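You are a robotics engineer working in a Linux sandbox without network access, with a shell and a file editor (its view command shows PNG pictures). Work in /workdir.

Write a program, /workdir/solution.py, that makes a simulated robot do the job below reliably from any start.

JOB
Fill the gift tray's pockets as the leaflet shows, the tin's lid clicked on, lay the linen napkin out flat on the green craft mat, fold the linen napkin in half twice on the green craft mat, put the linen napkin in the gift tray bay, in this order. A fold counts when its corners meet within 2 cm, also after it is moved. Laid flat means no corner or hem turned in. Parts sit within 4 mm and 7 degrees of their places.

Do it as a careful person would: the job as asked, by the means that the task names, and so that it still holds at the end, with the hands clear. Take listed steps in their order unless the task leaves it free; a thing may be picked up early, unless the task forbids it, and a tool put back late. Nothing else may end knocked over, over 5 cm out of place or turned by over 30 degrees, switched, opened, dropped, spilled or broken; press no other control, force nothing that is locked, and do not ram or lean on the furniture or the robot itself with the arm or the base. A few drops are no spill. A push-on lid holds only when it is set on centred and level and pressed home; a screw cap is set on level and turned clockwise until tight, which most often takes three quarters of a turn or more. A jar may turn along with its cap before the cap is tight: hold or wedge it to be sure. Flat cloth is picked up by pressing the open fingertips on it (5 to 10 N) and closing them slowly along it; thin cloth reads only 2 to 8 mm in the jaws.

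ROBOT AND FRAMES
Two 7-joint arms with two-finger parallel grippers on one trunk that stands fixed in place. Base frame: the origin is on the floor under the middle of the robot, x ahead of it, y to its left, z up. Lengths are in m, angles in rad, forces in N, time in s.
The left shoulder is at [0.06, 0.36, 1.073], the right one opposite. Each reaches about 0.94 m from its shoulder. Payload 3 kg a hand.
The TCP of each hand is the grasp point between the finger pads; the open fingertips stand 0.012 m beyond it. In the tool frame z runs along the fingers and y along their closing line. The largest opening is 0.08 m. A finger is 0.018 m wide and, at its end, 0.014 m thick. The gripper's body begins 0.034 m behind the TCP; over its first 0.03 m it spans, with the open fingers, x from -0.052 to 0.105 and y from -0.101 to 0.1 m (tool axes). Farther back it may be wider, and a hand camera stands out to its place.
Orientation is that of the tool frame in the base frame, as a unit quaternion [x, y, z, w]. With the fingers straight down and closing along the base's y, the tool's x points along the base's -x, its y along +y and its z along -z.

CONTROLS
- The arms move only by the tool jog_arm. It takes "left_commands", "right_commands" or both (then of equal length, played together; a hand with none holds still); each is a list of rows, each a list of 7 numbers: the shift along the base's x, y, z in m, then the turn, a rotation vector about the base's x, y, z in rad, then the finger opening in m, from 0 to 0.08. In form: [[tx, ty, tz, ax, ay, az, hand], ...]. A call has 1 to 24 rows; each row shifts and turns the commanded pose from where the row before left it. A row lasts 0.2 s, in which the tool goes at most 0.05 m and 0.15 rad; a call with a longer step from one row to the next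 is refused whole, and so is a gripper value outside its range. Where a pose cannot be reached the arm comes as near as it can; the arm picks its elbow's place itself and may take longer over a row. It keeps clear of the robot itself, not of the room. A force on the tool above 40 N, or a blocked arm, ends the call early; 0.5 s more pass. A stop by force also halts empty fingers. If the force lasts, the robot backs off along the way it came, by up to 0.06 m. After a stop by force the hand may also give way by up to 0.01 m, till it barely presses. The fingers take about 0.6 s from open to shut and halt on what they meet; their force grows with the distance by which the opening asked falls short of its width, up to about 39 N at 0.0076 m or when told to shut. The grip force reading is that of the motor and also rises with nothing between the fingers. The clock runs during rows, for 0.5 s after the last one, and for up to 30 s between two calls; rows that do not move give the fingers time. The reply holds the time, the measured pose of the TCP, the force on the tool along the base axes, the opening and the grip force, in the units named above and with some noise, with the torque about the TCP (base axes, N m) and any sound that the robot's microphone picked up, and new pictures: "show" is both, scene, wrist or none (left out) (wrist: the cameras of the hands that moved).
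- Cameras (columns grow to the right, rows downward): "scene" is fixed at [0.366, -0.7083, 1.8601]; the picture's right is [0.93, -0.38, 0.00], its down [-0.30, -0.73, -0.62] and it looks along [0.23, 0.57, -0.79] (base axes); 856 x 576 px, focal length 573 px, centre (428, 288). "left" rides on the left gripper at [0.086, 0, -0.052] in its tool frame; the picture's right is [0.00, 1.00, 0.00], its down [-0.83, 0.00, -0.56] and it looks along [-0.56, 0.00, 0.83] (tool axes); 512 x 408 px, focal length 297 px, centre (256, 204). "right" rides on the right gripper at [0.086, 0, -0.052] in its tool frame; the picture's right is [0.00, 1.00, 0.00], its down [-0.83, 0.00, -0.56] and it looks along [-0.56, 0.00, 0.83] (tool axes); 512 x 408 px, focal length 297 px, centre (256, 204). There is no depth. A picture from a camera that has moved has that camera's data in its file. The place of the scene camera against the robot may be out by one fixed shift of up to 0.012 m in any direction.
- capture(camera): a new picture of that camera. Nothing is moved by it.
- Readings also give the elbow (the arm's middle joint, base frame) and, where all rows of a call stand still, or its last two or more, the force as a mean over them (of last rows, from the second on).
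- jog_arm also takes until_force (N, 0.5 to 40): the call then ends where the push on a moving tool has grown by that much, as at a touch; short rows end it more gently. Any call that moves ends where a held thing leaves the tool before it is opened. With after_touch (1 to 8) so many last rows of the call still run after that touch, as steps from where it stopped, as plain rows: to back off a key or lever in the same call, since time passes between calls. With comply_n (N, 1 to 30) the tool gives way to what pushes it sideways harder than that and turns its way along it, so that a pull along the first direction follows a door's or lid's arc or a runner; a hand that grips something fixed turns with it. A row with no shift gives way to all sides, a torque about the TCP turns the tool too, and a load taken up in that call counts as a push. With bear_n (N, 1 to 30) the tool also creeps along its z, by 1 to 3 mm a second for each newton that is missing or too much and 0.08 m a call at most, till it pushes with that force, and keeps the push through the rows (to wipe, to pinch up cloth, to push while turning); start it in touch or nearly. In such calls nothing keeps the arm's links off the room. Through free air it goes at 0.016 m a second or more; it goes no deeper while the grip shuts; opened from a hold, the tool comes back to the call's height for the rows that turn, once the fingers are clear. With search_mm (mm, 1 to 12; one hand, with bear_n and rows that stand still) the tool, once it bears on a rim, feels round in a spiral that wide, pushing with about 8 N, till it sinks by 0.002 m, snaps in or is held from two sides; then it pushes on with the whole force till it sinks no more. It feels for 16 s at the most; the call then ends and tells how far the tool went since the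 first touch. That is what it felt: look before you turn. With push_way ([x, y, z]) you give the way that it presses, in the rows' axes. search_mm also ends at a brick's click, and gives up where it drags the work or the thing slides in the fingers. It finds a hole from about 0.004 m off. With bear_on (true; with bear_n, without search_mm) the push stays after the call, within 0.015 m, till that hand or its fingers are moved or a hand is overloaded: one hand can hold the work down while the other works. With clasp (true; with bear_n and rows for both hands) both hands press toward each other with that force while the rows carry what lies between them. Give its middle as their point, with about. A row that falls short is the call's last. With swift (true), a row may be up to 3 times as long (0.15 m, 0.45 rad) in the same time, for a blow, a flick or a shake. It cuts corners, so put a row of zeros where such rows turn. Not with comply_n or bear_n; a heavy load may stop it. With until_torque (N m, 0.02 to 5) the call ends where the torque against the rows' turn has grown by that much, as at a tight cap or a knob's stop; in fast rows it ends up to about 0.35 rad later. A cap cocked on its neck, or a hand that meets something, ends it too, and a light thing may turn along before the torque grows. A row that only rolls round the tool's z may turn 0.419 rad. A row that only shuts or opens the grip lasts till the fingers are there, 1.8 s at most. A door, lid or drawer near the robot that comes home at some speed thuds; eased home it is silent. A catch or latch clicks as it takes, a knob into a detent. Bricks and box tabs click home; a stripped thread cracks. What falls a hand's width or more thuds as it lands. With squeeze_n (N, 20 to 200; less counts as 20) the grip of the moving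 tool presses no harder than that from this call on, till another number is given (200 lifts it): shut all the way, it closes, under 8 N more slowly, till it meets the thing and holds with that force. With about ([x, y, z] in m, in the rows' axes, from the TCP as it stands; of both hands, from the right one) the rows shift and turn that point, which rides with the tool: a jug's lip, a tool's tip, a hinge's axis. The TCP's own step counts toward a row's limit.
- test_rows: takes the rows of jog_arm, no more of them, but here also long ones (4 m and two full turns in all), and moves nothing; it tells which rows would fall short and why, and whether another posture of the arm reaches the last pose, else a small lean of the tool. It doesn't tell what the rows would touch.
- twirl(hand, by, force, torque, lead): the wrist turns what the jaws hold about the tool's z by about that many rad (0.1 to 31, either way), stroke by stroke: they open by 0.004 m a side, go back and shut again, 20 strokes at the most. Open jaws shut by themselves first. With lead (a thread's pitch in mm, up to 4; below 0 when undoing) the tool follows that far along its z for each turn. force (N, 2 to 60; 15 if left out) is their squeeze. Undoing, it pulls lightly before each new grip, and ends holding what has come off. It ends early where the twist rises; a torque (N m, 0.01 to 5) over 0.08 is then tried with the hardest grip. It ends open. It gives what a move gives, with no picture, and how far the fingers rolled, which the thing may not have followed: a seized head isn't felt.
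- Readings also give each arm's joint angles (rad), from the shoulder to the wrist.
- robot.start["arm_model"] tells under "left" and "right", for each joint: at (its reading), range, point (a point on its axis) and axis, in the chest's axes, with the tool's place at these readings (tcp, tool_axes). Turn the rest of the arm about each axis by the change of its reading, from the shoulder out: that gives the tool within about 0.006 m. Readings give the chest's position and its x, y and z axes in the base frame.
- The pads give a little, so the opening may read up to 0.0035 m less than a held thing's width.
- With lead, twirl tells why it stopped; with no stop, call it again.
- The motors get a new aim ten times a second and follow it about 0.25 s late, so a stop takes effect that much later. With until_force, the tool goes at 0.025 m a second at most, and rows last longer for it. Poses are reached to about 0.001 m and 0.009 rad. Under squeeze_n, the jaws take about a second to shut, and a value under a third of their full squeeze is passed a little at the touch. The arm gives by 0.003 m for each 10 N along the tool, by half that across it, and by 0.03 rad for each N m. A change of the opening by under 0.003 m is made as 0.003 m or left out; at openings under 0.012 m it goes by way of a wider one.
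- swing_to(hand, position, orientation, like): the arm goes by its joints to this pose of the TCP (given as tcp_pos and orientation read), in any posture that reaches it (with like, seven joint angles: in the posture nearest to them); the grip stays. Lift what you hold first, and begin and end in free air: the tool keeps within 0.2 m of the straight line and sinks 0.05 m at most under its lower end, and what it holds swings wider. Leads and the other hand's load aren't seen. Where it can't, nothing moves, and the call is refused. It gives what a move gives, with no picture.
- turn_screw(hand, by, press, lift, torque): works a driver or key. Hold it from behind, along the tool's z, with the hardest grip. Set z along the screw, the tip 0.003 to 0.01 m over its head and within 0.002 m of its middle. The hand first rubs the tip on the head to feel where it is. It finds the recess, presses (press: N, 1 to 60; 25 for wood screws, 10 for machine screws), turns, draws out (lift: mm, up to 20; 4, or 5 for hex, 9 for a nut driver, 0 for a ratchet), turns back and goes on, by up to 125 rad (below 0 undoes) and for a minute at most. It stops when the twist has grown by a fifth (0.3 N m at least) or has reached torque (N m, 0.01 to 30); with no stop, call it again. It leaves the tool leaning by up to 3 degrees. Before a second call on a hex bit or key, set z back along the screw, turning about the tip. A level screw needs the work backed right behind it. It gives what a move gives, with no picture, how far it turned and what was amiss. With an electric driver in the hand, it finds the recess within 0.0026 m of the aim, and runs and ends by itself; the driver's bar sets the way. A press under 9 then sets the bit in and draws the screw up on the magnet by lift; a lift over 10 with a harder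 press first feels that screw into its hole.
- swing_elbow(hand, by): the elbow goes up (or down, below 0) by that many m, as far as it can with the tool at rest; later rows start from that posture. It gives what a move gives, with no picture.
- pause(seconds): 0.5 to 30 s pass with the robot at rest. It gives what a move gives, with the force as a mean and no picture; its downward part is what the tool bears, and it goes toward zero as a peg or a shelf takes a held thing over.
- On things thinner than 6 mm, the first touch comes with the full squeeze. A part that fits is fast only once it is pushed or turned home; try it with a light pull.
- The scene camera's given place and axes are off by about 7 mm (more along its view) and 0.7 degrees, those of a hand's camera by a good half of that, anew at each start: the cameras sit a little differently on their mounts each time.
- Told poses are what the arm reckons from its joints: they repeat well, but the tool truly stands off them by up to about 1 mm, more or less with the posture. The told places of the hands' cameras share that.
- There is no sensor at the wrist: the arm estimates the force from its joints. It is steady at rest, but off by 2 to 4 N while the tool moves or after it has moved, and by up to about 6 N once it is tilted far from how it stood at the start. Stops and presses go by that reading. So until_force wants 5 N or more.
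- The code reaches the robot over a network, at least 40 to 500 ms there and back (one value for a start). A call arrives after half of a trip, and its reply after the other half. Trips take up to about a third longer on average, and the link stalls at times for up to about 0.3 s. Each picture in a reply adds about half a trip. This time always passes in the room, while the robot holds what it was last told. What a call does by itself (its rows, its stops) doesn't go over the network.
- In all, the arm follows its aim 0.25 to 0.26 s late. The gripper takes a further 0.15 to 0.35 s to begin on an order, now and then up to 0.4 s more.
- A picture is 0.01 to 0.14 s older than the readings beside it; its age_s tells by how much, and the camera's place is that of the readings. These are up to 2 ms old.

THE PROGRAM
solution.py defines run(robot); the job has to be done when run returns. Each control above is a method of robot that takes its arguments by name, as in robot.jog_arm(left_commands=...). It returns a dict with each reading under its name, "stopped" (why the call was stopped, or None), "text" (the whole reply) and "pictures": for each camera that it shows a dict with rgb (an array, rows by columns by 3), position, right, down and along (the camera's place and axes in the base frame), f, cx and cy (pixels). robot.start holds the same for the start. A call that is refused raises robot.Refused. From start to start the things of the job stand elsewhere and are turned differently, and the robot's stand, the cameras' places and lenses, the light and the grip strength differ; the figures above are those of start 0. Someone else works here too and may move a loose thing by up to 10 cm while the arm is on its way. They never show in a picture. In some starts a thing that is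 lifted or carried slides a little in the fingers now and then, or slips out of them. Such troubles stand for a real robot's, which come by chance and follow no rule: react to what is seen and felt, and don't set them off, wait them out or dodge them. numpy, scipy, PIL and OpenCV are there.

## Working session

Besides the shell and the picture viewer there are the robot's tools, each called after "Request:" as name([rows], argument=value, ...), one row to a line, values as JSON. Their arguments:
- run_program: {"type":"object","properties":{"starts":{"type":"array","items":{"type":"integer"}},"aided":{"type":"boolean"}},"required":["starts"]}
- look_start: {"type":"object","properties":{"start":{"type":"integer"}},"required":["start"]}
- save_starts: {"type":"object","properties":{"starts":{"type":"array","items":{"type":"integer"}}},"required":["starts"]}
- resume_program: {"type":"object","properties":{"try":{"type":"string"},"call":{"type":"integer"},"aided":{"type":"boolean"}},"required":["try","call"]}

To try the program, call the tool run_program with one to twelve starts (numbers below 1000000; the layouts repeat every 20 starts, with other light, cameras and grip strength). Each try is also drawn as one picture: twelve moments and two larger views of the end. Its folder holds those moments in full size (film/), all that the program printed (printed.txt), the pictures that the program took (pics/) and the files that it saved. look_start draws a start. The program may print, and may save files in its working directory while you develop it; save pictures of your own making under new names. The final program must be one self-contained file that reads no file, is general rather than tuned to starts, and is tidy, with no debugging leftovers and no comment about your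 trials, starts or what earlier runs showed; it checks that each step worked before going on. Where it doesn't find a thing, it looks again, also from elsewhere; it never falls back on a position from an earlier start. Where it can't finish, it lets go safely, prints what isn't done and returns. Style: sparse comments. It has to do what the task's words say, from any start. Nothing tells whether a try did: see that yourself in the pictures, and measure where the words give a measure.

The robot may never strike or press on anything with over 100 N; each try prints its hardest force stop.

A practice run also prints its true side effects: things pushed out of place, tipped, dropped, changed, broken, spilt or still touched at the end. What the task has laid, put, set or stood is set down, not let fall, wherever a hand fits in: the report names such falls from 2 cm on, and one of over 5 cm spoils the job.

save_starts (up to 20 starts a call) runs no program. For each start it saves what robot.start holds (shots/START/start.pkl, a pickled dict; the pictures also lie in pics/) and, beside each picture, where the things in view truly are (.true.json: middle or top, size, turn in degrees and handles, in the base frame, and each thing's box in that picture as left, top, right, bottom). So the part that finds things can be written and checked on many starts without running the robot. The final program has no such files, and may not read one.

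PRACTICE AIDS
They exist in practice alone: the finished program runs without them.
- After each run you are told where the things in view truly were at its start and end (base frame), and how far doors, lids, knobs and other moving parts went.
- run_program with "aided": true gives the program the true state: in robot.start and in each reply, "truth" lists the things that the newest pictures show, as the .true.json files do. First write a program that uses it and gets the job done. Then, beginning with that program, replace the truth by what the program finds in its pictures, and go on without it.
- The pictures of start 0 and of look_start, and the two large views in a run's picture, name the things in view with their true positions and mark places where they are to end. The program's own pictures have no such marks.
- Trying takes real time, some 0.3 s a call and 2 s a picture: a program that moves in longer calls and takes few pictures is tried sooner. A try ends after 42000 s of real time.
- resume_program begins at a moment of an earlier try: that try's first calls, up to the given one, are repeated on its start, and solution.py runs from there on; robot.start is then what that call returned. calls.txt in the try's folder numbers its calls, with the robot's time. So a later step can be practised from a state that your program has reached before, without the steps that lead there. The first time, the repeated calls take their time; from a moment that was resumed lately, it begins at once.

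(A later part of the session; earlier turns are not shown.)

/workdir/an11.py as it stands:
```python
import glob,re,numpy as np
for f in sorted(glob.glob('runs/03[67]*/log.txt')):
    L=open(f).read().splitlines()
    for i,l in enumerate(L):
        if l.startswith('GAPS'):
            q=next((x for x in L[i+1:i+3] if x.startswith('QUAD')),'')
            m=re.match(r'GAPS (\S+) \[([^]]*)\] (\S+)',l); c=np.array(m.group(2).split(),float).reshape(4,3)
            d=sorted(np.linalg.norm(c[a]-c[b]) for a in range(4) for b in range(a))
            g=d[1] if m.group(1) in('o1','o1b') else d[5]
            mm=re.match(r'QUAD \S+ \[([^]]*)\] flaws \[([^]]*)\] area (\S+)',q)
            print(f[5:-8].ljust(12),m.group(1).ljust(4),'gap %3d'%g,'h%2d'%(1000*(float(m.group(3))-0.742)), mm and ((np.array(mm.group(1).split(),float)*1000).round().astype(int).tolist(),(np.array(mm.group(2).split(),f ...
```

```bash
cd /workdir && python3 an11.py 2>&1 | tail -70; grep -h "GAPS o[23]" runs/03[67]*/log.txt | cut -c1-150 | head -50
```

```text
036_start0   o1b  gap  40 h17 ([163, 335, 173, 348], [19, 24], '0.510')
036_start0   o2   gap  66 h32 ([164, 154, 184, 180], [21, 27], '0.254')
036_start0   o2b  gap  66 h28 ([164, 157, 183, 176], [20, 24], '0.252')
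036_start0   o3   gap  44 h32 ([178, 155, 183, 179], [18, 22], '0.266')
036_start10  o1   gap   7 h14 ([334, 165, 342, 170], [5, 8], '0.505')
036_start10  o1b  gap   6 h10 ([168, 334, 169, 342], [5, 7], '0.506')
036_start10  o2   gap  90 h30 ([169, 175, 184, 190], [18, 19], '0.287')
036_start10  o2b  gap  91 h30 ([168, 165, 190, 224], [39, 54], '0.288')
036_start10  o3   gap  88 h35 ([170, 185, 197, 191], [20, 29], '0.294')
036_start14  o1   gap   7 h13 ([335, 168, 335, 167], [4, 3], '0.501')
036_start14  o1b  gap   8 h 5 ([166, 336, 168, 334], [2, 2], '0.498')
036_start4   o1   gap  10 h16 ([336, 165, 340, 166], [4, 5], '0.499')
036_start4   o1b  gap   9 h15 ([168, 335, 168, 339], [5, 5], '0.506')
036_start4   o2   gap  60 h22 ([170, 185, 178, 183], [19, 19], '0.280')
036_start4   o2b  gap  60 h21 ([171, 175, 181, 190], [25, 27], '0.280')
036_start4   o3   gap  68 h23 ([160, 159, 201, 219], [38, 51], '0.277')
036_start6   o1   gap  10 h14 ([336, 167, 338, 166], [5, 7], '0.500')
036_start6   o1b  gap  10 h 9 ([167, 335, 168, 336], [5, 6], '0.502')
036_start6   o2   gap  29 h17 ([166, 168, 174, 167], [4, 3], '0.252')
036_start6   o2b  gap  29 h25 ([167, 174, 174, 167], [4, 3], '0.258')
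036_start6   o3   gap 155 h53 ([239, 142, 237, 128], [40, 18], '0.263')
036_start8   o1   gap  11 h17 ([335, 165, 340, 164], [5, 6], '0.494')
036_start8   o1b  gap  11 h16 ([167, 336, 168, 338], [7, 7], '0.502')
036_start8   o2   gap  40 h22 ([170, 167, 182, 172], [12, 12], '0.264')
036_start8   o2b  gap  40 h23 ([169, 164, 182, 167], [13, 13], '0.258')
036_start8   o3   gap  40 h40 ([172, 176, 194, 148], [21, 24], '0.257')
036_start9   o1   gap   7 h13 ([338, 167, 332, 168], [4, 1], '0.501')
036_start9   o1b  gap   6 h12 ([167, 339, 169, 330], [3, 1], '0.501')
036_start9   o2   gap  12 h21 ([171, 166, 170, 169], [6, 8], '0.255')
036_start9   o2b  gap  11 h21 ([171, 165, 170, 169], [6, 7], '0.254')
036_start9   o3   gap  94 h40 ([204, 115, 217, 156], [19, 28], '0.243')
037_start1   o1   gap   8 h13 ([335, 167, 339, 168], [5, 4], '0.504')
037_start1   o1b  gap   7 h13 ([166, 337, 170, 338], [5, 4], '0.505')
037_start1   o2   gap  27 h23 ([165, 166, 171, 174], [9, 2], '0.257')
037_start1   o2b  gap  28 h26 ([164, 168, 170, 173], [4, 2], '0.255')
037_start1   o3   gap  17 h23 ([166, 174, 173, 174], [9, 12], '0.261')
037_start10  o1   gap  18 h19 ([319, 162, 344, 169], [7, 9], '0.486')
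037_start10  o1b  gap  18 h19 ([167, 326, 165, 342], [7, 8], '0.492')
037_start10  o2   gap  48 h22 ([165, 161, 176, 194], [24, 30], '0.262')
037_start10  o2b  gap  48 h22 ([164, 162, 176, 196], [25, 31], '0.262')
037_start10  o3   gap  58 h34 ([168, 158, 186, 206], [25, 39], '0.273')
037_start11  o1   gap   7 h14 ([330, 168, 338, 169], [6, 3], '0.500')
037_start11  o1b  gap   7 h13 ([166, 333, 171, 338], [7, 3], '0.503')
037_start11  o2   gap  37 h22 ([164, 167, 175, 184], [13, 16], '0.263')
037_start11  o2b  gap  38 h23 ([162, 166, 175, 182], [12, 15], '0.259')
037_start11  o3   gap  34 h24 ([168, 168, 183, 190], [16, 20], '0.273')
037_start14  o1   gap  37 h21 ([331, 158, 331, 169], [5, 4], '0.482')
037_start14  o1b  gap  35 h21 ([171, 334, 160, 329], [5, 5], '0.486')
037_start14  o2   gap  24 h26 ([168, 161, 168, 176], [12, 15], '0.251')
037_start14  o2b  gap  24 h25 ([168, 160, 167, 177], [12, 16], '0.250')
037_start14  o3   gap  25 h47 ([169, 162, 170, 160], [7, 10], '0.241')
037_start4   o1   gap   5 h15 ([330, 164, 336, 168], [5, 3], '0.493')
037_start4   o1b  gap   6 h15 ([169, 332, 167, 335], [6, 3], '0.499')
037_start4   o2   gap  11 h15 ([168, 168, 167, 170], [2, 3], '0.252')
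037_start4   o2b  gap  11 h16 ([168, 166, 165, 167], [4, 4], '0.247')
037_start4   o3   gap   8 h17 ([168, 165, 176, 174], [4, 7], '0.259')
037_start5   o1   gap  47 h30 ([323, 175, 336, 144], [9, 6], '0.467')
037_start5   o1b  gap  42 h32 ([151, 327, 176, 336], [6, 5], '0.482')
037_start5   o2   gap  30 h18 ([168, 174, 169, 173], [7, 7], '0.260')
037_start5   o2b  gap  29 h17 ([166, 169, 170, 176], [10, 12], '0.258')
037_start5   o3   gap  27 h35 ([164, 179, 176, 166], [14, 20], '0.256')
037_start6   o1   gap  42 h17 ([338, 168, 352, 166], [21, 26], '0.511')
037_start6   o1b  gap  41 h17 ([167, 338, 170, 350], [21, 26], '0.515')
037_start6   o2   gap  91 h33 ([158, 162, 195, 184], [14, 20], '0.265')
037_start6   o2b  gap  98 h33 ([160, 158, 190, 193], [12, 16], '0.269')
037_start6   o3   gap 110 h38 ([170, 220, 223, 179], [40, 56], '0.301')
037_start8   o1   gap  47 h17 ([337, 169, 365, 162], [24, 28], '0.510')
037_start8   o1b  gap  45 h18 ([163, 335, 172, 362], [24, 27], '0.512')
037_start8   o2   gap  72 h33 ([165, 170, 169, 190], [16, 20], '0.266')
037_start8   o2b  gap  72 h25 ([166, 166, 168, 189], [16, 20], '0.263')
GAPS o2 [ 15.25 -14.25   3.25 -38.75   5.75  -1.75  25.25 -11.25  -1.75  -1.75  19.75   0.25] 0.774
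GAPS o2b [ 15.75 -13.75   3.   -39.25   4.25  -2.    25.75  -9.75  -2.    -2.25  19.25   1.  ] 0.77
GAPS o3 [  2.75 -20.5    7.75  -7.25  13.5  -11.25   4.75 -14.5   10.75  -0.25  21.5   -7.25] 0.774
GAPS o2 [ -4.25  26.75   0.75 -28.25  33.75  -0.25  -1.25 -28.25  -0.25  33.75 -32.25  -0.25] 0.772
GAPS o2b [-15.   26.5   0.5 -38.   33.5  -0.5  25.  -33.5  -0.5  28.  -26.5   0.5] 0.772
GAPS o3 [-10.75  15.5   -1.   -39.75  34.5    0.    23.25 -26.5   -1.    27.25 -23.5    2.  ] 0.777
GAPS o2 [ -2.5   26.75   0.    25.5  -25.25   0.    -8.5  -22.25   0.   -14.5   20.75   0.  ] 0.764
GAPS o2b [ -5.   26.5   0.   27.  -22.5   0.   -6.  -23.5   0.  -16.   19.5   0. ] 0.763
GAPS o3 [-18.    12.5   -0.25  20.   -25.5    0.75  21.   -14.5   -0.25 -23.    27.5   -0.25] 0.765
GAPS o2 [  8.     4.75   1.25 -19.    -7.25  -0.75   4.     1.75  -0.75   7.     0.75   0.25] 0.759
GAPS o2b [  8.     4.25   2.75 -19.    -6.75  -2.25   4.     2.25  -1.25   7.     0.25   0.75] 0.767
GAPS o3 [ 51.5  -62.     1.75 -55.5   51.    -3.25 -35.5   60.    -3.25  39.5  -49.     4.75] 0.795
GAPS o2 [ 12.25  -3.     5.   -22.75  15.    -3.     2.25  -3.    -4.     8.25  -9.     2.  ] 0.764
GAPS o2b [ 11.75  -2.25   5.   -23.25  14.75  -3.     2.75  -3.25  -4.     8.75  -9.25   2.  ] 0.765
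GAPS o3 [ 11.   -2.    1.5 -26.   10.    5.5   4.   -2.   -6.5  11.   -6.   -0.5] 0.782
GAPS o2 [-2.    5.75  0.75  5.   -4.25 -0.25  1.   -2.25 -0.25 -4.    0.75 -0.25] 0.763
GAPS o2b [-1.25  5.75  0.75  4.75 -4.25 -0.25  0.75 -2.25 -0.25 -4.25  0.75 -0.25] 0.763
GAPS o3 [-20.5  -41.     1.25 -13.5  -42.     1.25  16.5   46.    -1.75  17.5   37.    -0.75] 0.782
GAPS o2 [  5.     3.75  11.5   -2.     4.75 -10.5   -8.    -8.25  -9.5    5.    -0.25   8.5 ] 0.765
GAPS o2b [  4.75   3.25  13.    -2.25   5.25 -12.    -6.25  -7.75 -11.     3.75  -0.75  10.  ] 0.768
GAPS o3 [-1.5  0.5  4.  -6.5  4.5 -2.   7.5 -5.5 -3.   0.5  0.5  1. ] 0.765
GAPS o2 [ -2.5    9.25   0.    24.5  -22.75   0.    -8.5    6.25   0.   -13.5    7.25   0.  ] 0.764
GAPS o2b [ -2.5   9.5   0.   24.5 -22.5   0.   -8.5   5.5   0.  -13.5   7.5   0. ] 0.764
GAPS o3 [  0.     1.25  -4.    10.   -33.75  13.    -4.    13.25  -4.    -6.    19.25  -5.  ] 0.776
GAPS o2 [-13.5   9.   -3.   -1.5   1.    6.   -3.5   1.   -2.   18.5 -11.   -1. ] 0.764
GAPS o2b [-14.     8.25  -3.    -1.     1.25   6.    -4.     1.25  -2.    19.   -10.75  -1.  ] 0.765
GAPS o3 [-10.75   9.25  -3.5   -3.75  -0.75   5.5   -3.75   0.25  -1.5   18.25  -8.75  -0.5 ] 0.766
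GAPS o2 [-0.   9.  -0.5 -3.  -5.   1.5 12.  -8.  -0.5 -9.   4.  -0.5] 0.768
GAPS o2b [-0.   9.5 -0.5 -3.  -5.5  1.5 12.  -8.5 -0.5 -9.   4.5 -0.5] 0.767
GAPS o3 [-1.75  5.25 10.5  -1.75 -5.75 -1.5  13.25 -4.75 -6.5  -9.75  5.25 -2.5 ] 0.789
GAPS o2 [ 1.  1.  0.  4.  0.  0. -7.  2.  0.  2. -3.  0.] 0.757
GAPS o2b [ 1.    1.25  0.    4.    0.25  0.   -7.    1.25  0.    2.   -2.75  0.  ] 0.758
GAPS o3 [-0.25 -0.75  0.5   1.75 -1.75  0.5  -4.25  3.25 -0.5   2.75 -0.75 -0.5 ] 0.759
GAPS o2 [ 12.  -17.5   0.  -10.    3.5   0.   -1.    8.5   0.   -1.    5.5   0. ] 0.76
GAPS o2b [ 12.   -17.25   0.   -10.     2.75   0.    -1.     8.75   0.    -1.     5.75   0.  ] 0.759
GAPS o3 [ 13.75 -11.    -6.25  -8.25   3.    -4.25  -3.25   4.     8.75  -2.25   4.     1.75] 0.777
GAPS o2 [ 28.25  19.5    0.    25.25 -13.5    0.   -48.75 -30.5    0.    -4.75  24.5    0.  ] 0.775
GAPS o2b [ 20.75  32.5    0.25  32.75  -9.5    0.25 -43.25 -42.5   -0.75 -10.25  19.5    0.25] 0.775
GAPS o3 [ -2.75  15.5   -5.5   15.25 -14.5   -5.5   22.25 -46.5   16.5  -34.75  45.5   -5.5 ] 0.78
GAPS o2 [ 24.   -13.5    0.75 -41.    18.5   -0.25  11.   -12.5   -0.25   6.     7.5   -0.25] 0.775
GAPS o2b [ 23.5  -13.25   0.75 -41.5   17.75  -0.25  11.5  -12.25  -0.25   6.5    7.75  -0.25] 0.767
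```

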